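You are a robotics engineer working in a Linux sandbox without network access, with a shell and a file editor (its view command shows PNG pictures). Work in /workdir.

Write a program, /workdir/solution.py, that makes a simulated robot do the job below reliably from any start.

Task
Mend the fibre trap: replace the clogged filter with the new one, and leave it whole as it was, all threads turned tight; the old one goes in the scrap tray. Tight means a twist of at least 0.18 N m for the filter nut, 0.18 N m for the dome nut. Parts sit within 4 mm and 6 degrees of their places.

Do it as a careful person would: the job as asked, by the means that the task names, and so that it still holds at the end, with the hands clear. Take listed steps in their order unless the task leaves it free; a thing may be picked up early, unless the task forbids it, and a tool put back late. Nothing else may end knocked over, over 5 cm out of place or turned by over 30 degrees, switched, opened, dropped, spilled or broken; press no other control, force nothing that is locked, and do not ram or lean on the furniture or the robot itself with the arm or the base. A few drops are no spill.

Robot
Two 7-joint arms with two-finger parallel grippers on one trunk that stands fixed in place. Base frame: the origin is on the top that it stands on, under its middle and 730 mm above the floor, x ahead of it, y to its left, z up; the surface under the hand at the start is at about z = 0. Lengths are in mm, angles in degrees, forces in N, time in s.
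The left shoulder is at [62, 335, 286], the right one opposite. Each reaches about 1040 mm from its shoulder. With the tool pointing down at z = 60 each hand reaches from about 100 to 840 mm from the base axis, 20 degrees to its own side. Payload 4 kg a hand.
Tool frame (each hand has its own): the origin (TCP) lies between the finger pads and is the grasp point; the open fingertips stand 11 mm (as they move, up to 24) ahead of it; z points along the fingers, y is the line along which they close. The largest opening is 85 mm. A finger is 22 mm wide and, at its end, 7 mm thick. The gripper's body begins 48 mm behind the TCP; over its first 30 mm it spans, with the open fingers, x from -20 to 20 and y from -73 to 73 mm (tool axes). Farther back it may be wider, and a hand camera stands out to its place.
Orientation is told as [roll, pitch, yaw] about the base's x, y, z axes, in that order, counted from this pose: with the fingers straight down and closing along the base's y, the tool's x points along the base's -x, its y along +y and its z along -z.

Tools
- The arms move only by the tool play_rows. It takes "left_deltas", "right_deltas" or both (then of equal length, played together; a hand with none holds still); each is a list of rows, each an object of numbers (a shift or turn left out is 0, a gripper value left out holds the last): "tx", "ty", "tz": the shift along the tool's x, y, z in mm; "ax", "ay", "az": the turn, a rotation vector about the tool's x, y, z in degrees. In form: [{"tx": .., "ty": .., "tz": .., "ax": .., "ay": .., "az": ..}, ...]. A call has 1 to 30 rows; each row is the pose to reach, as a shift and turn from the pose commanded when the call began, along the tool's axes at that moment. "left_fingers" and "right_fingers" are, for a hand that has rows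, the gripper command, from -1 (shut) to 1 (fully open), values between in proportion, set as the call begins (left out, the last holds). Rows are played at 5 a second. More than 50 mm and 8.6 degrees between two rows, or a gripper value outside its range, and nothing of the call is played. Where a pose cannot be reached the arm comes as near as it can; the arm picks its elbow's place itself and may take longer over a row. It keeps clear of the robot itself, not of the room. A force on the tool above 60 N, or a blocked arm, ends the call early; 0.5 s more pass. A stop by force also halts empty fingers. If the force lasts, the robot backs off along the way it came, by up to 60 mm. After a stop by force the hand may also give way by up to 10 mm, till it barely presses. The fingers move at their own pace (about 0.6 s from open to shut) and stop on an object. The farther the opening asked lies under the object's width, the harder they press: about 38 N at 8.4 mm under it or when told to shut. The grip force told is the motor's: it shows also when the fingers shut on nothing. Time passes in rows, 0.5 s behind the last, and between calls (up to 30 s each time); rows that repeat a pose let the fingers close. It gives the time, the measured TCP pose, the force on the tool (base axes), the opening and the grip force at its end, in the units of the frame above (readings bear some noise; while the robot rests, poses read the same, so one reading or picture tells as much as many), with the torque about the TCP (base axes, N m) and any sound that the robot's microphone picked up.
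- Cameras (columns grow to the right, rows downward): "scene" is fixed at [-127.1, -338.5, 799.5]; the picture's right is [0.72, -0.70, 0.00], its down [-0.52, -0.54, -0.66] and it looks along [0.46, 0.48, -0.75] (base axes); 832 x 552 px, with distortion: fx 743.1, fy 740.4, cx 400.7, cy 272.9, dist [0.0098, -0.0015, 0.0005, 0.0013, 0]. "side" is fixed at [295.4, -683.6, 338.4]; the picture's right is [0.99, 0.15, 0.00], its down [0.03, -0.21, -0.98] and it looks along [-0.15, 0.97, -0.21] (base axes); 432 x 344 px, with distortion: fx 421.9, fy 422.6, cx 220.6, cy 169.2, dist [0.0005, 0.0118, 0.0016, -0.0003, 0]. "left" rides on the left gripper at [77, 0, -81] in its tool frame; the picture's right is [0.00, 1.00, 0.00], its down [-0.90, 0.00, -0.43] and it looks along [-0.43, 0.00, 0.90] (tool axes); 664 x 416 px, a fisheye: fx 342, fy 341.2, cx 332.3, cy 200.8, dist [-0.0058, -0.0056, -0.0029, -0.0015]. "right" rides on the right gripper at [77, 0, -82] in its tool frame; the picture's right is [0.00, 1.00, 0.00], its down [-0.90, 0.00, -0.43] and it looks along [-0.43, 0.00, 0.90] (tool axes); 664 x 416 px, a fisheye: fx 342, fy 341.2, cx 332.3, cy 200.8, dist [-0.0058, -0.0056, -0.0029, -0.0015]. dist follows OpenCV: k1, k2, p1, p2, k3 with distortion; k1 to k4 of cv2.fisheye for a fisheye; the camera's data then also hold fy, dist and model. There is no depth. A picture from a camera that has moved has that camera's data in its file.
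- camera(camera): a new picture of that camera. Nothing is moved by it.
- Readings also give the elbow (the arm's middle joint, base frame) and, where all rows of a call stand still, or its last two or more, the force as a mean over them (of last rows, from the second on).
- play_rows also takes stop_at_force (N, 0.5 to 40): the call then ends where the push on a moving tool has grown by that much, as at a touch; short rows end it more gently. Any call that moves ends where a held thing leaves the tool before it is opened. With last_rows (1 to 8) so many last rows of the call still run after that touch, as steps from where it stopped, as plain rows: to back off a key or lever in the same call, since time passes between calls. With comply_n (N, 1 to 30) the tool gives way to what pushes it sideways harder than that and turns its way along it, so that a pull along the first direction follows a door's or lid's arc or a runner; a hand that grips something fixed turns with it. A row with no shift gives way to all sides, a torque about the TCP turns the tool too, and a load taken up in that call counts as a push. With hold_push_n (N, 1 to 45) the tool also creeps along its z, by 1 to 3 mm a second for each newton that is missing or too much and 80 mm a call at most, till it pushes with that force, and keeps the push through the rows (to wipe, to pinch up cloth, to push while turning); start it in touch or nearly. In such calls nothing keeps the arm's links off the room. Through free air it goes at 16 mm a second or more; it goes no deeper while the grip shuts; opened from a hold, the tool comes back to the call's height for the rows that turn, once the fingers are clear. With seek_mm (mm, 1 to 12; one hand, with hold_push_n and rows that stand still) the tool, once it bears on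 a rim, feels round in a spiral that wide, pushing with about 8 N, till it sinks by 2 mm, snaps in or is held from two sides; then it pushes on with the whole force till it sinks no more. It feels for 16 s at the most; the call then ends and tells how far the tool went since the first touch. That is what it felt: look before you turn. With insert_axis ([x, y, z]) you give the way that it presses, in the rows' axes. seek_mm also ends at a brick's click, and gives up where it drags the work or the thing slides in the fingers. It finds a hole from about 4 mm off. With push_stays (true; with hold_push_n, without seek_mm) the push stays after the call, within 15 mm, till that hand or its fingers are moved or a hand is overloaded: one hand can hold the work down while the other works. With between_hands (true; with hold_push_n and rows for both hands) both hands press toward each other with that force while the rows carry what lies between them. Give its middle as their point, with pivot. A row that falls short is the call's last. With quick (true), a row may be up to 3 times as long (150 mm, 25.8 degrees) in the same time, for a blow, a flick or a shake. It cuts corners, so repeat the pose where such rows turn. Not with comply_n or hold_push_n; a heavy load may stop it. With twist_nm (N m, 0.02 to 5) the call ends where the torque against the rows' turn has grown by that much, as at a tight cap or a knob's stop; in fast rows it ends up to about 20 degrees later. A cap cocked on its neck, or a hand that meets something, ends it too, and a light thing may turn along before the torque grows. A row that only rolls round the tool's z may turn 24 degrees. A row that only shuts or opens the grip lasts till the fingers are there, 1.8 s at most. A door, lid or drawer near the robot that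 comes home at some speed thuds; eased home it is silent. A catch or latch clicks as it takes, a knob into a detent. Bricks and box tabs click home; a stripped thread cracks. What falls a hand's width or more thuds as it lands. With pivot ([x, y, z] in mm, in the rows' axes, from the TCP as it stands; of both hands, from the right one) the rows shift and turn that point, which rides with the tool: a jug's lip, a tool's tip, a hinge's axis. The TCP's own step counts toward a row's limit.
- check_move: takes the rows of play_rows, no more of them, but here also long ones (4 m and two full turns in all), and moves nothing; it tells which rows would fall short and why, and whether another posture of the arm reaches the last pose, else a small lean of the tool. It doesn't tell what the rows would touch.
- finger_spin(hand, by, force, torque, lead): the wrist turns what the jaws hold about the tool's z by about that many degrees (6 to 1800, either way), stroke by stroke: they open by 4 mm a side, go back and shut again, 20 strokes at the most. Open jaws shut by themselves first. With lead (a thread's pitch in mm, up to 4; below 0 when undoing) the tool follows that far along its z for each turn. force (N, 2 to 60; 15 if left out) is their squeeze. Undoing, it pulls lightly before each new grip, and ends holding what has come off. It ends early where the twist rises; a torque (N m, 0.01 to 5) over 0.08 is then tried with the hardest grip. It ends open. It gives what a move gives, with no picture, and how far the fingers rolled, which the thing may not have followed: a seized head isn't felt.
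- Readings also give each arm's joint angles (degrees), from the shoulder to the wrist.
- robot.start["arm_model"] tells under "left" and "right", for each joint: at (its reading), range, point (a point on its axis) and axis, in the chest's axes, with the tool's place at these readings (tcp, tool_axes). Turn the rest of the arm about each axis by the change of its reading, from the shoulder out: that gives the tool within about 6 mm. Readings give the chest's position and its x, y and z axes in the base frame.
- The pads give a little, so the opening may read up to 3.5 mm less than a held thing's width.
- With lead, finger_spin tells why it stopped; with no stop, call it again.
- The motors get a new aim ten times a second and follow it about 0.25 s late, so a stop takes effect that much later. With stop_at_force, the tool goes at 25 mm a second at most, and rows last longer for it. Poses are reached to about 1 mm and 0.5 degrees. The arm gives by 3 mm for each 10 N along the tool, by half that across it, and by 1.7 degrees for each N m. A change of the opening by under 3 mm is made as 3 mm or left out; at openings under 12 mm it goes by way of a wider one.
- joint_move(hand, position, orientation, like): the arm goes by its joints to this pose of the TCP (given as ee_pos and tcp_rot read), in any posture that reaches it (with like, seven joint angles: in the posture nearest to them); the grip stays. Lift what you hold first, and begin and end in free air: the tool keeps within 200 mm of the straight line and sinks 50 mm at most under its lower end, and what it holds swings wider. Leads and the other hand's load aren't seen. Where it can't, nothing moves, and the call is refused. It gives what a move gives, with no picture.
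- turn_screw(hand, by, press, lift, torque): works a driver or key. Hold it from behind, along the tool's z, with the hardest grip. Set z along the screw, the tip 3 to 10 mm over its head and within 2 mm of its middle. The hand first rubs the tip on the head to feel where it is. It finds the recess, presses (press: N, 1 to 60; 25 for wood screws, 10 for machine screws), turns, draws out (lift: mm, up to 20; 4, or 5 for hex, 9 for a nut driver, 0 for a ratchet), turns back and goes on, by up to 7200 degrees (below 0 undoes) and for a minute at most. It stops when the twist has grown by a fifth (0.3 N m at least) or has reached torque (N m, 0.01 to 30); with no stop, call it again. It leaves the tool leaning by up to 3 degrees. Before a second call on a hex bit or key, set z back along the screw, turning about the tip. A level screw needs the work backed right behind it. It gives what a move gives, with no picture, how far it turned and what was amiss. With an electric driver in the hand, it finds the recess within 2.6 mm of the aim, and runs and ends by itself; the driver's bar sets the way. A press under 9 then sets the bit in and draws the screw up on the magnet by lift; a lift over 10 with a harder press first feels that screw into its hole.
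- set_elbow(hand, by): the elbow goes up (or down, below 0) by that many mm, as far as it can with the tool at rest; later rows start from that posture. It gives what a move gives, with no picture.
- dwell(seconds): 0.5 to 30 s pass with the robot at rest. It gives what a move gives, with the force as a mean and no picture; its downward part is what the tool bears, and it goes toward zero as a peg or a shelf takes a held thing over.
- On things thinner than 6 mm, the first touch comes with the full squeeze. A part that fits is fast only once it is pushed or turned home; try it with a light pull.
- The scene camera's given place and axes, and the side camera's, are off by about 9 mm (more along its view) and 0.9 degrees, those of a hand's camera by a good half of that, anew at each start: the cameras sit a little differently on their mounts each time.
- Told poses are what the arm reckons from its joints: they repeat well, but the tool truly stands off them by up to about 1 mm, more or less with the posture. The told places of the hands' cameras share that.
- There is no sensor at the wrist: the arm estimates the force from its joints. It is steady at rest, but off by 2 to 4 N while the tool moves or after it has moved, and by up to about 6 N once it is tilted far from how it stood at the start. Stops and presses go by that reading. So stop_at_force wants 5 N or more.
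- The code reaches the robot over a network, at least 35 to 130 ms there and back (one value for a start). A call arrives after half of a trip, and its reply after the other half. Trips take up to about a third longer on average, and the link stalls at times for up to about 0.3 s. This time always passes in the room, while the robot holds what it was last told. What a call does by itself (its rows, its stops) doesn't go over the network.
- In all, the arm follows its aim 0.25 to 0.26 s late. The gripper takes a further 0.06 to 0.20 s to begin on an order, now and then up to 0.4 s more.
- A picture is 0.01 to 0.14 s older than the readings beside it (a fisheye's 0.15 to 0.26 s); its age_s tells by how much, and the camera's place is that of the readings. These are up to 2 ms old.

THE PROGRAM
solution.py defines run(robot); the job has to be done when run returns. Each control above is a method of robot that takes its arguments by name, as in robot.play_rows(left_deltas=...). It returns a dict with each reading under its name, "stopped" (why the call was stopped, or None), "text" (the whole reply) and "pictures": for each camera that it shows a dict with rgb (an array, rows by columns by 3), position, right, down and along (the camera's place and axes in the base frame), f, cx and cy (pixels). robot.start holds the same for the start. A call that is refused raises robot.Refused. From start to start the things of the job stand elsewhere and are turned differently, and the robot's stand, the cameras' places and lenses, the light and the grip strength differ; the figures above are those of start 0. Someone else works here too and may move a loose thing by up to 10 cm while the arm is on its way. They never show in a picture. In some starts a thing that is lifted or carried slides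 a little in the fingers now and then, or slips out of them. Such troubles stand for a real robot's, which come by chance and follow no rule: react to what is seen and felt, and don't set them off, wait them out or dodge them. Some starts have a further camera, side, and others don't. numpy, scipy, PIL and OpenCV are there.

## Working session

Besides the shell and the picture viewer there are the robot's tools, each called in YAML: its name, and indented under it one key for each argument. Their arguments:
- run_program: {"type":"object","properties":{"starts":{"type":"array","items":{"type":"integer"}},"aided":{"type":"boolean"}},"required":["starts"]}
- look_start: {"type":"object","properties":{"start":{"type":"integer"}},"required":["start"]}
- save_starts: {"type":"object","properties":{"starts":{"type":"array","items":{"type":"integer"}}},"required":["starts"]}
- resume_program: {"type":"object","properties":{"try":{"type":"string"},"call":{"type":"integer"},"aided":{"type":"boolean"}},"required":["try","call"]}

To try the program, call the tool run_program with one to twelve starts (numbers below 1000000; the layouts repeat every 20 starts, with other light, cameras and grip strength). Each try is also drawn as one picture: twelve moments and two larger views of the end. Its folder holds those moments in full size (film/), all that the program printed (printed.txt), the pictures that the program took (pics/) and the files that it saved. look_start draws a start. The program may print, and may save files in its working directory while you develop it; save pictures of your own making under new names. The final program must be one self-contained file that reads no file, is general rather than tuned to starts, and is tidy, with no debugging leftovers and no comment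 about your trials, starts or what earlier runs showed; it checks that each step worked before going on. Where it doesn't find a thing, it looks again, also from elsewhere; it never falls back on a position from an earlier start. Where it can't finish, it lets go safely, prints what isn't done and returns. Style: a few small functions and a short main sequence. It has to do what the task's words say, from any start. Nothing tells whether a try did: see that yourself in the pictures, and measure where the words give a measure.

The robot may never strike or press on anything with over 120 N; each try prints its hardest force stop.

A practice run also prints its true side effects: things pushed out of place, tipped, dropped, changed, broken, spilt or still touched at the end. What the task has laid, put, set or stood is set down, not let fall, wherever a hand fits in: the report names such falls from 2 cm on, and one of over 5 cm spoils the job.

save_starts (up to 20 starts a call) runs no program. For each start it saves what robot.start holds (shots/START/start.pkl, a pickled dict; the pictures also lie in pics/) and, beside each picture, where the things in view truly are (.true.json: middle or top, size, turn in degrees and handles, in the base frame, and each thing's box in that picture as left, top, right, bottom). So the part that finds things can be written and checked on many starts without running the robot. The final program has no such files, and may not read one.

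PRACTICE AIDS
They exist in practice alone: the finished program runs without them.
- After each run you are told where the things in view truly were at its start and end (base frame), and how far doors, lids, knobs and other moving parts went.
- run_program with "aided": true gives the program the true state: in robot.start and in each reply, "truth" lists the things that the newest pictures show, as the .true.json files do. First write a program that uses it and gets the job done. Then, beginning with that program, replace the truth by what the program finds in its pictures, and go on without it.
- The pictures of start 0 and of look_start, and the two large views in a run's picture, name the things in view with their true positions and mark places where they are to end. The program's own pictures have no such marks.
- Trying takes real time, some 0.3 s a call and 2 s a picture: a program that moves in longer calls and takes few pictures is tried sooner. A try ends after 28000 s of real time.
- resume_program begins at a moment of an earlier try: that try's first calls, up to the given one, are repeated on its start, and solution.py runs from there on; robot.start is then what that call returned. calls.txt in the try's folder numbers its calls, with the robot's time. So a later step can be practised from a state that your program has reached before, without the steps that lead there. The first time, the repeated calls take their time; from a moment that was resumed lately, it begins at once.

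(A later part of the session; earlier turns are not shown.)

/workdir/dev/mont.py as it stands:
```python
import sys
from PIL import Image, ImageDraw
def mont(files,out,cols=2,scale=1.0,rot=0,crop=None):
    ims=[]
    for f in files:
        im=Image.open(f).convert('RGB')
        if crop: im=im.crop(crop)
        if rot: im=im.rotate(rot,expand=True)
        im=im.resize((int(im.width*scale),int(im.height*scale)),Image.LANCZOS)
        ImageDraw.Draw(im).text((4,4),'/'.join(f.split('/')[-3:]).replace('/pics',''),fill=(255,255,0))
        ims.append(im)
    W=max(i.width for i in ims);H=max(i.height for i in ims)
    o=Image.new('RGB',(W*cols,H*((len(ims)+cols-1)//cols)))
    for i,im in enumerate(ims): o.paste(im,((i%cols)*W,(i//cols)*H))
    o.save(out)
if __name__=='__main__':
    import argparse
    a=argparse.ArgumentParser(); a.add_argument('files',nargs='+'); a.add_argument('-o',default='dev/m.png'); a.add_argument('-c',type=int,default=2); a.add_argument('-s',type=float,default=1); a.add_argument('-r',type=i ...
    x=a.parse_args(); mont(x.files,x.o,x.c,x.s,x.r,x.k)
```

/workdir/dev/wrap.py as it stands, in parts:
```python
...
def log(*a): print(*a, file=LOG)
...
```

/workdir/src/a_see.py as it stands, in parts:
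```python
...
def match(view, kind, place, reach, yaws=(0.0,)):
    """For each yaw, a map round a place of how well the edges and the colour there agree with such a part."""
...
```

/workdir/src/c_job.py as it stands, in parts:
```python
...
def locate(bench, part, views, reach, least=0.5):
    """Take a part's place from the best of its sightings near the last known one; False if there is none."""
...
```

```bash
cd /workdir; cat > dev/lg.sh <<'E'
#!/bin/bash
# lg.sh RUN FROM-PATTERN [LINES] [WIDTH]: the log from a pattern on, without bystanders' truth
awk -v p="$2" 'index($0,p){f=1} f' /workdir/runs/$1/log.txt | grep -v "truth \(scrap\|fibre\|cla\|str\|hea\|ins\)\| camera \|<< choose\|watch r\|<< watch\|locate r 115.*q 0\.[0-4]\|<< locate.*False" | sed 's/ j\[.*//; s/'"'"'//g; s/stop_at_force/saf/' | head -${3:-60} | cut -c1-${4:-170}
E
chmod +x dev/lg.sh; grep "== STEP\|!!\|BRIM\|check_load\|confirm\|turn_nut" runs/030_start26/log.txt | sed 's/<< turn_nut//' | cut -c1-150 | head -90
```

```text
== STEP remove lid @488
   see LID confirm r 8 [237.42 -69.98  85.  ] yaw 0.0 q 0.53 d [-0.44  0.21  0.  ] err [0.42 0.02 0.  ] tyaw -90.0 tilt 0
   see LID check_load r 12 [238.61 -70.16 121.7 ] yaw -0.0 q 0.59 d [1.1  0.22 0.  ] err [ 0.61 -0.16  0.7 ] tyaw -90.0 tilt 0
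   see SLEEVE_BRIM lift_lid r 4 [237.91 -67.77  16.  ] yaw -0.0 q 0.24 d [ 0.05  2.42 -0.  ] 
   see LID check_load r 12 [238.63 -70.12 121.7 ] yaw -0.0 q 0.61 d [ 0.02 -0.02  0.  ] err [ 0.63 -0.12  0.7 ] tyaw -90.0 tilt 0
   see LID confirm r 8 [237.76 -70.36  85.  ] yaw -0.0 q 0.56 d [-0.1  -0.17  0.  ] err [ 0.76 -0.36  0.  ] tyaw -90.0 tilt 0
   see LID confirm r 8 [237.09 -69.54  85.  ] yaw 0.0 q 0.54 d [-0.66  0.82  0.  ] err [1.09 0.46 0.  ] tyaw -91.0 tilt 0
   see LID check_load r 12 [238.82 -70.01 121.4 ] yaw 0.0 q 0.59 d [ 1.43 -0.37  0.  ] err [ 0.82 -0.01  0.4 ] tyaw -91.0 tilt 0
   see SLEEVE_BRIM lift_lid r 4 [236.36 -69.74  16.  ] yaw -0.0 q 0.41 d [-1.5   0.46 -0.  ] 
   see LID check_load r 12 [200.88 229.22 184.8 ] yaw -44.8 q 0.64 d [0.8  0.03 0.  ] err [0.88 0.22 0.8 ] tyaw -135.0 tilt 0
   see LID confirm r 8 [198.81 230.11   0.  ] yaw -0.0 q 0.63 d [-0.7  -0.64  0.  ] err [ 0.81 -0.89  0.  ] tyaw -136.0 tilt 0
== STEP remove sleeve @586
   see SLEEVE confirm r 8 [235.67 -70.3   16.  ] yaw 0.0 q 0.73 d [-0.8  -0.18 -0.  ] err [-0.33 -0.3  -0.  ] tyaw -93.0 tilt 0
   see SLEEVE check_load r 12 [235.46 -70.04  92.3 ] yaw 0.0 q 0.74 d [-0.8   0.47 -0.  ] err [-0.54 -0.04  0.3 ] tyaw -93.0 tilt 0
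   see SLEEVE check_load r 12 [ 269.71 -300.45  147.  ] yaw -224.9 q 0.77 d [-0.74 -0.6  -0.  ] err [-0.29 -0.45  0.  ] tyaw 39.0 tilt 0
   see SLEEVE confirm r 8 [ 271.89 -299.85   -0.  ] yaw 0.0 q 0.83 d [ 0.68  0.3  -0.  ] err [-0.11  0.15 -0.  ] tyaw 39.0 tilt 0
== STEP scrap clogged filter @630
   see OLD_FILTER confirm r 8 [237.56 -70.47  14.  ] yaw -0.0 q 0.78 d [-0.3  -0.28 -0.  ] err [ 0.56 -0.47 -0.  ] tyaw -91.0 tilt 0
   see OLD_FILTER check_load r 12 [238.47 -70.16  40.4 ] yaw -0.0 q 0.74 d [ 0.8   0.51 -0.  ] err [ 0.47 -0.16  0.4 ] tyaw -90.0 tilt 0
   see OLD_FILTER check_load r 12 [323.5  241.63 149.1 ] yaw -14.7 q 0.72 d [ 0.26 -0.65 -0.  ] err [ 0.5  -1.37  0.1 ] tyaw -105.0 tilt 0
   see OLD_FILTER confirm r 8 [321.73 242.61   4.  ] yaw -0.0 q 0.82 d [-0.07  0.68 -0.  ] err [ 0.73 -0.39 -0.  ] tyaw -105.0 tilt 0
== STEP refit new filter @674
   see NEW_FILTER confirm r 8 [  61.56 -156.53   -0.  ] yaw 0.0 q 0.76 d [ 0.03 -0.21 -0.  ] err [-0.44 -0.53 -0.  ] tyaw -102.0 tilt 0
   see NEW_FILTER check_load r 12 [  61.43 -156.97   24.9 ] yaw -0.0 q 0.60 d [-0.03  0.06 -0.  ] err [-0.57  0.03 -0.1 ] tyaw -102.0 tilt 0
   see NEW_FILTER check_load r 12 [237.46 -70.92 149.4 ] yaw -59.6 q 0.48 d [ 0.17 -0.15 -0.  ] err [-0.54  0.08  0.4 ] tyaw -158.0 tilt 0
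   see NEW_FILTER confirm r 8 [236.36 -70.81  14.  ] yaw -0.0 q 0.75 d [-0.11 -0.68  0.  ] err [-0.64  0.19  0.  ] tyaw -158.0 tilt 0
== STEP refit sleeve @720
   see SLEEVE confirm r 8 [ 271.3  -300.12   -0.  ] yaw 0.0 q 0.87 d [ 0.11  0.04 -0.  ] err [-0.7  -0.12 -0.  ] tyaw 39.0 tilt 0
   see SLEEVE check_load r 12 [ 270.18 -299.58   25.5 ] yaw 0.0 q 0.66 d [-0.81  0.29 -0.  ] err [-0.82  0.42  0.5 ] tyaw 39.0 tilt 0
   see SLEEVE check_load r 12 [236.58 -70.62 147.1 ] yaw 209.9 q 0.65 d [-1.75 -1.09  0.  ] err [-1.42 -0.62  0.1 ] tyaw -111.0 tilt 0
   see SLEEVE confirm r 8 [237.8  -69.86  16.  ] yaw 0.0 q 0.74 d [1.33 0.26 0.  ] err [-0.2  -0.86  0.  ] tyaw -111.0 tilt 0
== STEP refit lid @756
   see LID confirm r 8 [198.53 230.42   0.  ] yaw 0.0 q 0.62 d [-0.58 -0.16  0.  ] err [ 0.53 -0.58  0.  ] tyaw -136.0 tilt 0
   see LID check_load r 12 [198.99 229.53  25.  ] yaw 0.0 q 0.58 d [ 0.86 -0.5   0.  ] err [-0.01 -0.47  0.  ] tyaw -136.0 tilt 0
   see LID check_load r 12 [238.18 -69.05 186.  ] yaw 44.8 q 0.64 d [0.18 0.12 0.  ] err [ 1.18 -0.05 -0.  ] tyaw -91.0 tilt 0
   see LID confirm r 8 [238.48 -69.8   85.  ] yaw 0.0 q 0.56 d [0.63 0.39 0.  ] err [0.48 0.2  0.  ] tyaw -91.0 tilt 0
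== STEP refit filter nut @805
   see FILTER_NUT confirm r 8 [ 219.44 -269.56    0.  ] yaw -0.0 q 0.67 d [ 0.09 -0.17  0.  ] err [-0.56 -0.56  0.  ] tyaw 84.0 tilt 0
   see FILTER_NUT check_load r 12 [ 219.09 -269.82   25.6 ] yaw -0.0 q 0.55 d [-0.45  0.04  0.  ] err [-0.91  0.18  0.6 ] tyaw 84.0 tilt 0
   see FILTER_NUT check_load r 12 [237.23 -71.08 187.6 ] yaw 239.9 q 0.62 d [ 0.18 -0.81  0.  ] err [-0.77 -0.08  0.6 ] tyaw -36.0 tilt 0
   see FILTER_NUT confirm r 8 [236.32 -69.56 104.  ] yaw -0.0 q 0.70 d [-0.15  0.56  0.  ] err [-0.68  0.44  0.  ] tyaw -35.0 tilt 0
   see FILTER_NUT confirm r 8 [236.99 -69.88 104.  ] yaw 0.0 q 0.77 d [ 0.67 -0.32  0.  ] err [-0.01  0.12  0.  ] tyaw -35.0 tilt 0
 left filter nut 120.00 23 = -0.04 cpu 0.0
 left filter nut 120.00 23 = -0.01 cpu 0.0
 left filter nut 120.00 23 = -0.02 cpu 0.0
 left filter nut 120.00 23 = 0.04 cpu 0.0
 left filter nut 120.00 23 = -0.05 cpu 0.0
 left filter nut 120.00 23 = -0.06 cpu 0.0
 left filter nut 120.00 23 = -0.01 cpu 0.0
 left filter nut 120.00 23 = -0.15 cpu 0.0
 left filter nut 120.00 23 = -0.05 cpu 0.0
 left filter nut 120.00 23 = 0.02 cpu 0.0
 left filter nut 120.00 23 = 0.10 cpu 0.0
 left filter nut 120.00 23 = 0.00 cpu 0.0
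 left filter nut 120.00 23 = 0.12 cpu 0.0
 left filter nut 120.00 23 = -0.02 cpu 0.0
 left filter nut 120.00 23 = 0.04 cpu 0.0
 left filter nut 120.00 23 = -0.10 cpu 0.0
 left filter nut 120.00 23 = 0.06 cpu 0.0
 left filter nut 120.00 23 = -0.02 cpu 0.0
 left filter nut 120.00 23 = 0.15 cpu 0.0
 left filter nut 12 0 = 0.40 cpu 0.0
   see FILTER_NUT confirm r 8 [236.8  -69.49  98.  ] yaw -0.0 q 0.68 d [0.33 0.63 0.  ] err [-0.2   0.51  0.  ] tyaw -126.0 tilt 0
== STEP refit dome @953
   see DOME confirm r 8 [148.53 140.73  -0.  ] yaw 164.7 q 0.69 d [-0.01  0.01 -0.  ] err [ 0.53 -0.27 -0.  ] tyaw -15.0 tilt 0
   see DOME check_load r 12 [148.86 140.04  24.7 ] yaw 164.7 q 0.57 d [-0.07 -0.49 -0.  ] err [ 0.86  0.04 -0.3 ] tyaw -15.0 tilt 0
   see DOME check_load r 12 [237.32 -70.14 139.5 ] yaw 450.0 q 0.67 d [ 0.57  0.46 -0.  ] err [ 0.32 -0.14  0.5 ] tyaw -90.0 tilt 0
!! insert the dome does not go on @516
!! refit the dome does not go on @516
   see DOME check_load r 12 [246.22 -63.35  62.99] yaw 89.5 q 0.27 d [ 2.98 -8.62  0.  ] err [ 4.22 -5.35 10.99] tyaw -80.0 tilt 6
!! search the dome is not to be seen @563
!! approach the dome is not to be seen @563
!! refit the dome is not to be seen @563
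!! search the dome is not to be seen @611
!! approach the dome is not to be seen @611
!! refit the dome is not to be seen @611
```

```bash
cd /workdir; dev/lg.sh 030_start26 "== STEP refit dome" 150 | awk '/>> lift/{f=1} f' | head -64
```

```text
>> lift right dome @491
#492 t1872.2 R 2x[0.0, 0.0, 0.0, 0.0] {gap: 0.0} -> [147.7, 140.5, 108.4] [0.0, 0.0, -105.7] F[0.2, 0.3, 1.3] Tz -0.11 gap 34.0/33.4
      truth trap dome [148.0, 140.0, 56.0] yaw -15.0 tilt 0 [0.0, 111.0]
#493 t1874.1 R 7x[0.0, 0.0, -25.0, 0.0] {saf: 15} -> [148.1, 140.4, 133.5] [-0.1, 0.1, -105.7] F[-0.1, 0.4, -2.3] Tz -0.09 gap 34.0/33.6
      truth trap dome [148.0, 140.0, 81.0] yaw -15.0 tilt 0 [25.0, 136.0]
      truth trap dome [148.0, 140.0, 80.0] yaw -15.0 tilt 0 [25.0, 136.0]
   see DOME check_load r 12 [148.86 140.04  24.7 ] yaw 164.7 q 0.57 d [-0.07 -0.49 -0.  ] err [ 0.86  0.04 -0.3 ] tyaw -15.0 tilt 0
   load dome hang [ -0.04   0.8  108.4 ] skew -89.56 free [ -0.34   0.75 108.92] share 0.70 gap 34.0
#496 t1877.1 R 4x[0.0, 0.0, -114.5, 0.0]  -> [148.5, 140.3, 248.3] [-0.1, 0.0, -105.7] F[0.8, 0.8, -0.6] Tz 0.09 gap 34.0/33.2
      truth trap dome [149.0, 140.0, 195.0] yaw -15.0 tilt 0 [140.0, 251.0]
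#497 t1879.8 R 7x[-179.2, 141.6, 0.3, 0.0]  -> [237.1, -69.4, 247.6] [0.0, 0.1, -105.7] F[-0.3, 0.1, 0.0] Tz 0.03 gap 34.0/34.0
      truth trap dome [237.0, -69.0, 195.0] yaw -15.0 tilt 0 [139.0, 250.0]
#498 t1882.5 R 10x[-0.7, 0.3, -0.4, 75.0]  -> [236.7, -70.2, 247.4] [0.1, 0.0, 179.6] F[-0.7, 0.7, 1.1] Tz -0.09 gap 34.0/33.4
      truth trap dome [237.0, -70.0, 194.0] yaw -90.0 tilt 0 [139.0, 250.0]
>> insert . right @498
      truth trap dome [237.0, -70.0, 195.0] yaw -90.0 tilt 0 [139.0, 251.0]
   see DOME check_load r 12 [237.32 -70.14 139.5 ] yaw 450.0 q 0.67 d [ 0.57  0.46 -0.  ] err [ 0.32 -0.14  0.5 ] tyaw -90.0 tilt 0
   load dome hang [  0.52   0.34 108.4 ] skew -89.62 free [  0.32   0.31 108.84] share 0.82 gap 34.0
#501 t1884.7 R 1x[0.4, 0.0, 0.0, -0.0]  -> [236.8, -69.8, 247.9] [0.1, 0.0, 179.6] F[-0.3, 1.2, 0.7] Tz -0.02 gap 34.0/33.7
#502 t1885.5 R 1x[0.4, -0.1, 0.0, -0.0]  -> [237.8, -69.7, 247.5] [0.1, 0.0, 179.6] F[-0.2, 1.2, 0.9] Tz 0.05 gap 34.0/33.7
      truth trap dome [238.0, -70.0, 195.0] yaw -90.0 tilt 0 [139.0, 250.0]
#503 t1886.2 R 1x[-0.3, -0.0, 0.0, -0.0]  -> [237.8, -69.7, 247.5] [0.1, 0.0, 179.6] F[-0.3, 1.2, 0.9] Tz 0.05 gap 34.0/33.8
#504 t1887.0 R 1x[-0.3, -0.0, 0.0, -0.0]  -> [237.8, -69.7, 247.6] [0.0, 0.0, 179.6] F[-0.2, 1.2, 0.9] Tz 0.05 gap 34.0/33.5
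#505 t1887.7 R 1x[-0.3, 0.1, 0.0, -0.0]  -> [236.9, -69.8, 248.0] [0.0, 0.1, 179.7] F[-0.4, 1.4, 1.1] Tz 0.16 gap 34.0/33.7
#506 t1890.9 R 13x[0.0, 0.0, 64.6, 0.0] {saf: 10.0} -> [236.8, -69.7, 182.8] [0.1, 0.0, 179.7] F[0.7, 1.0, -0.3] Tz 0.13 gap 34.0/33.6
      truth trap dome [237.0, -70.0, 128.0] yaw -87.0 tilt 0 [73.0, 184.0]
#507 t1891.6 R 1x[0.4, -0.0, 0.0, 0.0]  -> [236.9, -69.6, 183.2] [0.0, 0.0, 179.6] F[0.7, 1.0, -0.2] Tz 0.13 gap 34.0/33.4
      truth trap dome [237.0, -70.0, 129.0] yaw -87.0 tilt 0 [73.0, 184.0]
#508 t1892.4 R 1x[0.3, 0.2, 0.0, -0.0]  -> [236.8, -69.6, 183.2] [0.0, 0.0, 179.6] F[0.7, 0.9, -0.2] Tz 0.13 gap 34.0/33.7
#509 t1893.1 R 1x[0.4, 0.2, 0.0, -0.0]  -> [238.1, -70.7, 182.8] [0.0, 0.0, 179.6] F[0.0, 1.6, -0.7] Tz 0.12 gap 34.0/34.1
      truth trap dome [238.0, -71.0, 128.0] yaw -87.0 tilt 0 [73.0, 184.0]
#510 t1893.8 R 1x[-0.5, -0.6, 0.0, -0.0]  -> [237.7, -69.5, 183.5] [0.1, 0.0, 179.7] F[0.1, 0.6, -0.8] Tz 0.12 gap 34.0/33.4
      truth trap dome [238.0, -70.0, 129.0] yaw -87.0 tilt 0 [73.0, 185.0]
#511 t1894.6 R 1x[-0.3, 0.1, 0.0, 0.0]  -> [236.9, -69.9, 183.0] [0.0, 0.0, 179.7] F[0.1, 0.2, -0.9] Tz 0.16 gap 34.0/33.6
#512 t1896.1 R 19x[0.0, 0.0, 27.6, 0.0] {saf: 7} -> [237.3, -69.4, 181.0] [0.0, 0.1, 179.6] F[-0.1, -0.8, -0.2] Tz 0.15 gap 34.0/34.2
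      | stopped in row 5 (right hand): the force on the tool changed by as much as was asked; the commanded pose now lies on the rows line, as far along as the tool got
      truth trap dome [237.0, -69.0, 127.0] yaw -87.0 tilt 0 [71.0, 182.0]
#513 t1913.3 R 2x[0.0, 0.0, 0.0, 0.0] {hold_push_n: 8, seek_mm: 5} -> [240.8, -64.2, 179.1] [-0.1, -0.1, 179.6] F[-1.2, 1.3, 5.0] Tz -0.14 gap 33.6/33.8
      | the right tool went since the first touch: [3.6, 5.1, -1.6]
      truth trap dome [240.0, -64.0, 127.0] yaw -84.0 tilt 2 [68.0, 185.0]
#514 t1914.4 R 16x[-0.0, -0.0, 23.7, 0.0] {saf: 7} -> [240.9, -64.7, 179.1] [-0.1, 0.1, 179.6] F[-1.4, -0.2, 1.1] Tz 0.03 gap 33.6/33.8
      | stopped in row 3 (right hand): the force on the tool changed by as much as was asked; the commanded pose now lies on the rows line, as far along as the tool got
      truth trap dome [240.0, -65.0, 127.0] yaw -84.0 tilt 2 [69.0, 185.0]
#515 t1924.2 R 2x[0.0, 0.0, 0.0, 0.0] {hold_push_n: 8, seek_mm: 5} -> [244.5, -64.8, 169.2] [-6.4, -1.2, -179.6] F[0.5, 0.1, 1.1] Tz 0.08 gap 33.6/34.4
      | the right tool went since the first touch: [2.9, 0.1, -10.0]
      | stopped in row 2 (right hand): it sank and bears again, or is held from two sides; the commanded pose is now the measured one
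      truth trap dome [241.0, -59.0, 118.0] yaw -82.0 tilt 8 [47.0, 189.0]
#516 t1925.3 R 10x[0.3, 1.6, 14.4, -0.1] {saf: 7} -> [243.7, -62.6, 171.0] [-4.4, -0.6, -179.5] F[-0.1, 0.3, 0.2] Tz 0.15 gap 33.6/33.9
      | stopped in row 2 (right hand): the force on the tool changed by as much as was asked; the commanded pose now lies on the rows line, as far along as the tool got
      truth trap dome [241.0, -58.0, 120.0] yaw -80.0 tilt 6 [52.0, 187.0]
!! insert the dome does not go on @516
!! refit the dome does not go on @516
>> recover . @516
      truth trap dome [242.0, -58.0, 120.0] yaw -80.0 tilt 6 [52.0, 187.0]
   see DOME check_load r 12 [246.22 -63.35  62.99] yaw 89.5 q 0.27 d [ 2.98 -8.62  0.  ] err [ 4.22 -5.35 10.99] tyaw -80.0 tilt 6
#519 t1928.0 R 2x[0.0, 0.0, 0.0, 0.0] {gap: 43.6} -> [243.9, -62.7, 171.1] [-4.4, -0.6, -179.6] F[0.3, 0.0, 0.4] Tz 0.13 gap 44.0/0.1
      truth trap dome [233.0, -61.0, 106.0] yaw -76.0 tilt 0 [50.0, 161.0]
#520 t1929.9 R 3x[-0.5, -3.4, -43.9, -0.0]  -> [243.8, -63.6, 215.3] [-0.1, 0.1, -179.6] F[0.6, -0.7, 1.0] Tz -0.03 gap 44.0/0.1
>> refit . dome @520
>> approach . dome @520
#521 t1930.7 R 1x[-6.7, 6.5, 0.3, 0.0]  -> [237.3, -70.2, 215.2] [-0.2, 0.1, -179.6] F[0.5, 0.0, 0.3] Tz 0.0 gap 44.0/0.0
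#522 t1933.2 R 10x[0.0, 0.0, 0.0, -74.2]  -> [236.9, -70.3, 214.9] [0.1, 0.1, -105.3] F[0.0, 0.7, 1.6] Tz 0.13 gap 44.0/0.0
#523 t1933.9 R 1x[9.0, 4.5, 0.0, 0.0]  -> [243.6, -63.0, 214.6] [0.0, 0.1, -105.5] F[-0.8, 0.7, 1.2] Tz 0.03 gap 44.0/0.0
>> search . dome @527
```

```bash
cd /workdir; dev/lg.sh 030_start26 ">> tighten" 400 | grep -v "^   see" | sed 's/-> \[/[/; s/F\[.*\] Tz/Tz/; s/^#[0-9]* t[0-9.]* //' | awk 'NR>86 && NR<150' | cut -c1-120 | head -66
```

```text
L 2x[0.0, 0.0, 0.0, 0.0] {gap: 23.0} [236.3, -70.1, 126.3] [-0.2, -0.1, 29.9] Tz 0.04 gap 27.6/19.6
L 2x[0.0, 0.0, 0.0, 0.0] {gap: 41.0} [237.2, -69.8, 126.1] [-0.2, -0.1, 29.9] Tz 0.06 gap 40.8/0.0
<< turn_nut left filter nut 120.00 23 = -0.02 cpu 0.0
L 15x[0.0, 0.0, 0.0, -120.0]  [237.4, -69.9, 126.6] [0.0, 0.0, 150.1] Tz 0.1 gap 40.8/0.0
L 18x[0.0, 0.0, 0.0, 120.0] {gap: 23.0} [236.0, -70.2, 126.1] [-0.2, 0.0, 29.7] Tz 0.19 gap 26.0/19.5
L 2x[0.0, 0.0, 0.0, 0.0] {gap: 23.0} [236.0, -70.1, 126.1] [-0.2, 0.0, 29.7] Tz 0.16 gap 26.0/19.6
L 2x[0.0, 0.0, 0.0, 0.0] {gap: 41.0} [237.4, -69.6, 126.0] [-0.2, 0.0, 30.2] Tz 0.12 gap 41.2/0.1
<< turn_nut left filter nut 120.00 23 = 0.04 cpu 0.0
L 15x[0.0, 0.0, 0.0, -120.0]  [237.2, -69.9, 126.2] [-0.2, 0.1, 150.1] Tz 0.01 gap 41.2/0.0
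L 18x[0.0, 0.0, 0.0, 120.0] {gap: 23.0} [236.3, -70.1, 125.9] [0.1, 0.1, 30.0] Tz 0.0 gap 27.6/19.3
L 2x[0.0, 0.0, 0.0, 0.0] {gap: 23.0} [236.4, -70.1, 125.9] [0.2, 0.1, 30.0] Tz -0.02 gap 27.6/19.6
L 2x[0.0, 0.0, 0.0, 0.0] {gap: 41.0} [237.3, -69.9, 126.0] [0.1, -0.4, 30.0] Tz 0.08 gap 40.8/0.0
<< turn_nut left filter nut 120.00 23 = -0.10 cpu 0.0
L 15x[0.0, 0.0, 0.0, -120.0]  [237.3, -69.9, 126.7] [-0.2, 0.0, 149.9] Tz 0.07 gap 40.8/0.1
L 18x[0.0, 0.0, 0.0, 120.0] {gap: 23.0} [236.2, -70.0, 126.2] [-0.2, -0.1, 29.8] Tz 0.12 gap 27.6/19.7
      truth filter nut [237.0, -70.0, 105.0] yaw 82.0 tilt 0 [98.0, 112.0]
L 2x[0.0, 0.0, 0.0, 0.0] {gap: 23.0} [236.2, -70.0, 126.2] [-0.3, 0.0, 29.8] Tz 0.09 gap 27.6/19.2
L 2x[0.0, 0.0, 0.0, 0.0] {gap: 41.0} [237.3, -69.9, 126.3] [0.2, -0.1, 29.8] Tz 0.03 gap 40.8/0.0
<< turn_nut left filter nut 120.00 23 = 0.06 cpu 0.0
L 15x[0.0, 0.0, 0.0, -120.0]  [236.9, -69.6, 126.1] [-0.1, 0.0, 150.0] Tz 0.08 gap 40.8/0.1
L 18x[0.0, 0.0, 0.0, 120.0] {gap: 23.0} [236.3, -70.0, 125.8] [-0.1, 0.1, 29.9] Tz 0.01 gap 26.0/19.6
L 2x[0.0, 0.0, 0.0, 0.0] {gap: 23.0} [236.4, -69.9, 125.8] [-0.3, 0.1, 29.9] Tz 0.01 gap 26.0/19.9
L 2x[0.0, 0.0, 0.0, 0.0] {gap: 41.0} [237.7, -70.2, 126.4] [0.1, -0.5, 29.9] Tz 0.03 gap 41.2/0.1
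<< turn_nut left filter nut 120.00 23 = -0.02 cpu 0.0
L 15x[0.0, 0.0, 0.0, -120.0]  [237.4, -69.9, 126.7] [-0.2, -0.1, 150.0] Tz 0.1 gap 41.2/0.1
L 18x[0.0, 0.0, 0.0, 120.0] {gap: 23.0} [237.6, -69.2, 126.4] [-0.1, -0.3, 30.5] Tz 0.21 gap 26.0/18.3
L 2x[0.0, 0.0, 0.0, 0.0] {gap: 23.0} [237.6, -69.2, 126.3] [-0.1, -0.3, 30.4] Tz 0.23 gap 26.0/18.8
L 2x[0.0, 0.0, 0.0, 0.0] {gap: 41.0} [237.6, -69.2, 126.3] [-0.1, -0.3, 29.9] Tz 0.08 gap 41.2/0.1
<< turn_nut left filter nut 120.00 23 = 0.15 cpu 0.0
L 2x[0.0, 0.0, 0.0, -12.0]  [236.8, -69.7, 126.1] [0.0, -0.3, 41.8] Tz 0.11 gap 41.2/0.1
L 5x[0.0, 0.0, 0.0, 12.0] {gap: 0.0} [237.2, -69.6, 126.3] [-0.1, -0.2, 30.7] Tz 0.51 gap 26.0/33.3
L 2x[0.0, 0.0, 0.0, 0.0] {gap: 0.0} [237.2, -69.6, 126.2] [0.0, -0.2, 30.3] Tz 0.39 gap 26.0/34.3
L 2x[0.0, 0.0, 0.0, 0.0] {gap: 41.0} [237.2, -69.6, 126.2] [0.0, -0.2, 29.8] Tz -0.01 gap 41.2/0.1
<< turn_nut left filter nut 12 0 = 0.40 cpu 0.0
L 3x[0.0, 0.0, -25.0, 0.0]  [237.3, -69.3, 151.3] [-0.1, -0.2, 29.8] Tz 0.07 gap 41.2/0.0
== STEP refit dome @953
>> refit . dome @465
>> approach . dome @465
L 6x[0.0, 0.0, -189.0, 0.0]  [237.0, -69.9, 340.7] [-0.1, -0.2, 29.8] Tz 0.12 gap 41.2/0.1
L 1x[-0.0, -0.3, 0.7, 0.0]  [237.1, -70.1, 339.9] [0.0, -0.2, 29.8] Tz 0.12 gap 41.2/0.0
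L joint_move  [482.0, 334.8, 800.0] [0.3, 64.9, -180.0] Tz -0.33 gap 41.2/0.1
R joint_move  [236.6, -70.2, 339.3] [-0.1, 0.1, -123.6] Tz 0.09 gap 38.0/0.0
R 4x[0.0, 0.0, 125.0, -0.0]  [237.0, -70.3, 213.9] [-0.1, -0.1, -123.5] Tz 0.06 gap 38.0/0.1
R 3x[0.2, 0.1, -1.1, -18.5]  [237.1, -70.4, 216.3] [0.0, 0.0, -105.0] Tz -0.05 gap 38.0/0.1
R 7x[181.0, -140.3, 0.0, 0.0]  [147.9, 140.8, 215.6] [0.0, 0.0, -105.2] Tz 0.12 gap 38.0/0.0
<< locate . dome [.] 115 = True cpu 5.1
<< approach = right cpu 5.7
>> straddle right dome @476
R 4x[0.1, 0.6, 0.0, 0.0] {gap: 48.0} [149.5, 140.9, 215.9] [0.0, 0.1, -105.2] Tz 0.2 gap 48.0/0.1
R 15x[0.0, 0.0, 72.9, 0.0] {saf: 10.0} [149.3, 140.8, 143.1] [0.0, 0.0, -105.2] Tz 0.13 gap 48.0/0.0
R 1x[-0.3, -0.5, 0.0, 0.0]  [149.3, 141.0, 143.2] [0.0, 0.1, -105.2] Tz 0.13 gap 48.0/0.1
R 1x[-0.3, -0.5, 0.0, 0.0]  [147.9, 140.8, 143.2] [0.0, 0.1, -105.2] Tz 0.2 gap 48.0/0.0
R 1x[0.1, 0.4, 0.0, 0.0]  [148.0, 140.9, 143.3] [0.0, 0.1, -105.2] Tz 0.2 gap 48.0/0.0
R 1x[-0.0, 0.4, 0.0, 0.0]  [149.4, 140.9, 143.0] [0.0, 0.0, -105.2] Tz 0.08 gap 48.0/0.0
R 1x[-0.3, -0.6, 0.0, 0.0]  [148.5, 140.8, 143.0] [0.0, 0.0, -105.2] Tz 0.0 gap 48.0/0.0
R 12x[0.0, 0.0, 35.0, 0.0] {saf: 10.0} [148.7, 140.4, 108.3] [0.0, 0.0, -105.2] Tz 0.17 gap 48.0/0.0
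R 1x[0.2, -0.2, 0.0, 0.0]  [148.7, 140.3, 108.3] [0.0, 0.1, -105.2] Tz 0.17 gap 48.0/0.0
R 1x[0.3, -0.2, 0.0, 0.0]  [148.4, 141.3, 108.4] [0.0, 0.0, -105.2] Tz 0.11 gap 48.0/0.0
R 1x[-0.4, 0.2, 0.0, 0.0]  [148.4, 141.2, 108.3] [0.0, 0.0, -105.2] Tz 0.11 gap 48.0/0.1
R 1x[-0.3, 0.2, 0.0, 0.0]  [148.9, 140.1, 108.3] [0.0, 0.1, -105.2] Tz 0.03 gap 48.0/0.1
R 1x[0.4, -0.4, 0.0, 0.0]  [147.3, 141.1, 108.5] [0.0, 0.1, -105.7] Tz 0.09 gap 48.0/0.1
>> lift right dome @491
R 2x[0.0, 0.0, 0.0, 0.0] {gap: 0.0} [147.7, 140.5, 108.4] [0.0, 0.0, -105.7] Tz -0.11 gap 34.0/33.4
```

```bash
cd /workdir; grep -h "   load" runs/018_start2*/log.txt runs/030_start26/log.txt | python3 -c "
import sys,re,numpy as np,collections
D=collections.defaultdict(list)
for l in sys.stdin:
    m=re.match(r'\s+load (.*) hang \[(.*)\] skew (\S+) free \[(.*)\] share (\S+)',l)
    h=np.array(m[2].split(),float); f=np.array(m[4].split(),float)
    D[m[1].replace('left ','').replace('right ','')].append('%.1f/%.1f(%.2f)'%(f[2]-h[2],f[0]-h[0],float(m[5])))
for k,v in D.items(): print(k,' '.join(v))
"; cat runs/030_start26/log.txt | grep -n "truth foam sleeve\|truth filter lid\|BRIM\|>> " | sed -n 1,44p | cut -c1-110
```

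```text
dome nut -0.8/0.6(0.67) -0.2/0.2(0.67) -1.5/1.2(0.69) -0.9/0.7(0.67) -1.9/1.3(0.68) -1.7/1.2(0.67) 0.4/-0.4(0.71) 0.3/-0.3(0.62) -2.0/1.7(0.67) -2.1/1.8(0.60) -0.6/0.6(0.67) -1.5/1.5(0.62)
dome -0.2/0.1(0.78) -0.3/0.1(0.75) 0.4/-0.2(0.75) 0.6/-0.2(0.70) -0.0/0.0(0.78) 0.2/-0.1(0.78) 0.5/-0.3(0.70) 0.4/-0.2(0.82)
filter nut -2.3/1.9(0.74) -1.5/1.3(0.64) -2.4/1.8(0.73) -2.7/2.0(0.67) -2.1/2.0(0.71) -2.2/2.1(0.67) -1.8/1.7(0.69) -1.3/1.1(0.71)
lid -1.7/1.0(0.64) -0.9/0.7(0.68) 0.6/-0.4(0.56) -1.3/0.7(0.64) -0.9/0.4(0.63) -1.0/0.4(0.63) -2.0/1.3(0.63) -0.3/0.2(0.62) -2.1/1.4(0.65) -0.2/0.1(0.64) -0.9/0.6(0.66) -1.2/0.7(0.65) -1.8/1.2(0.70) 0.1/-0.1(0.66) -0.6/0.3(0.62) -0.5/0.2(0.68)
sleeve 0.3/-0.3(0.68) 0.6/-0.7(0.71) 0.0/0.0(0.56) -0.2/0.1(0.52)
clogged filter 1.3/-1.4(0.79) 1.2/-1.2(0.71)
new filter 1.6/-2.2(0.71) 1.7/-2.3(0.62)
2:      truth filter lid [237.0, -70.0, 92.0] yaw -90.0 tilt 0 [85.0, 98.0]
14:>> remove . lid @0
23:>> lift_lid . right lid @6
38:>> straddle right lid @20
42:      truth foam sleeve [237.0, -70.0, 51.0] yaw -90.0 tilt 0 [16.0, 85.0]
47:>> lift right lid @27
49:      truth filter lid [238.0, -70.0, 91.0] yaw -90.0 tilt 0 [85.0, 98.0]
51:      truth foam sleeve [238.0, -70.0, 87.0] yaw -90.0 tilt 0 [53.0, 122.0]
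52:      truth filter lid [238.0, -70.0, 128.0] yaw -90.0 tilt 0 [122.0, 135.0]
53:      truth foam sleeve [237.0, -70.0, 87.0] yaw -90.0 tilt 0 [52.0, 122.0]
59:   see SLEEVE_BRIM lift_lid r 4 [237.91 -67.77  16.  ] yaw -0.0 q 0.24 d [ 0.05  2.42 -0.  ] 
60:>> insert . right @33
66:      truth foam sleeve [236.0, -71.0, 87.0] yaw -90.0 tilt 0 [52.0, 122.0]
67:      truth filter lid [237.0, -70.0, 128.0] yaw -90.0 tilt 0 [121.0, 135.0]
71:      truth foam sleeve [237.0, -70.0, 83.0] yaw -90.0 tilt 0 [48.0, 117.0]
72:      truth filter lid [237.0, -70.0, 124.0] yaw -90.0 tilt 0 [117.0, 130.0]
74:      truth foam sleeve [237.0, -70.0, 54.0] yaw -90.0 tilt 0 [19.0, 89.0]
75:      truth filter lid [237.0, -70.0, 95.0] yaw -90.0 tilt 0 [88.0, 102.0]
78:      truth foam sleeve [236.0, -70.0, 50.0] yaw -90.0 tilt 0 [16.0, 85.0]
79:      truth filter lid [237.0, -70.0, 91.0] yaw -90.0 tilt 0 [85.0, 98.0]
81:      truth foam sleeve [236.0, -70.0, 51.0] yaw -90.0 tilt 0 [16.0, 85.0]
89:      truth foam sleeve [236.0, -70.0, 51.0] yaw -92.0 tilt 0 [16.0, 85.0]
90:      truth filter lid [236.0, -70.0, 92.0] yaw -90.0 tilt 0 [85.0, 98.0]
94:      truth foam sleeve [236.0, -69.0, 51.0] yaw -92.0 tilt 0 [16.0, 85.0]
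96:      truth filter lid [236.0, -70.0, 92.0] yaw -91.0 tilt 0 [85.0, 98.0]
101:>> straddle right lid @58
117:>> lift right lid @73
119:      truth foam sleeve [236.0, -70.0, 50.0] yaw -93.0 tilt 0 [16.0, 85.0]
120:      truth filter lid [238.0, -70.0, 91.0] yaw -91.0 tilt 0 [85.0, 98.0]
122:      truth foam sleeve [236.0, -70.0, 51.0] yaw -93.0 tilt 0 [16.0, 85.0]
123:      truth filter lid [238.0, -70.0, 128.0] yaw -91.0 tilt 0 [121.0, 134.0]
128:   see SLEEVE_BRIM lift_lid r 4 [236.36 -69.74  16.  ] yaw -0.0 q 0.41 d [-1.5   0.46 -0.  ] 
129:>> set_down . right @79
132:      truth filter lid [238.0, -70.0, 192.0] yaw -91.0 tilt 0 [186.0, 199.0]
134:      truth filter lid [237.0, -70.0, 190.0] yaw -136.0 tilt 0 [184.0, 197.0]
136:      truth filter lid [200.0, 229.0, 191.0] yaw -135.0 tilt 0 [184.0, 198.0]
152:      truth filter lid [200.0, 231.0, 191.0] yaw -136.0 tilt 0 [184.0, 198.0]
154:      truth filter lid [199.0, 230.0, 191.0] yaw -135.0 tilt 0 [184.0, 197.0]
156:      truth filter lid [199.0, 230.0, 191.0] yaw -136.0 tilt 0 [184.0, 197.0]
158:      truth filter lid [200.0, 230.0, 191.0] yaw -135.0 tilt 0 [184.0, 197.0]
161:      truth filter lid [198.0, 231.0, 92.0] yaw -136.0 tilt 0 [85.0, 99.0]
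163:      truth filter lid [198.0, 230.0, 19.0] yaw -136.0 tilt 0 [12.0, 26.0]
165:      truth filter lid [198.0, 231.0, 7.0] yaw -136.0 tilt 0 [0.0, 13.0]
171:>> remove . sleeve @98
```

```bash
cd /workdir; grep -B1 "BRIM" runs/030_start26/log.txt | cut -c1-60; ls runs/030_start26/pics | grep png | head -9 | tr '\n' ' '; F=($(ls runs/030_start26/pics/*.png | sort -t/ -k4 -n)); python3 dev/mont.py ${F[2]} ${F[7]} -o dev/m.png -c 2 -s 2 -k 200 80 470 340
```

```text
#33 camera right
   see SLEEVE_BRIM lift_lid r 4 [237.91 -67.77  16.  ] yaw -
--
#79 camera right
   see SLEEVE_BRIM lift_lid r 4 [236.36 -69.74  16.  ] yaw -
1018_left.png 1027_right.png 1029_right.png 1033_right.png 1048_right.png 1053_right.png 1072_right.png 1079_right.png 1081_right.png 
```

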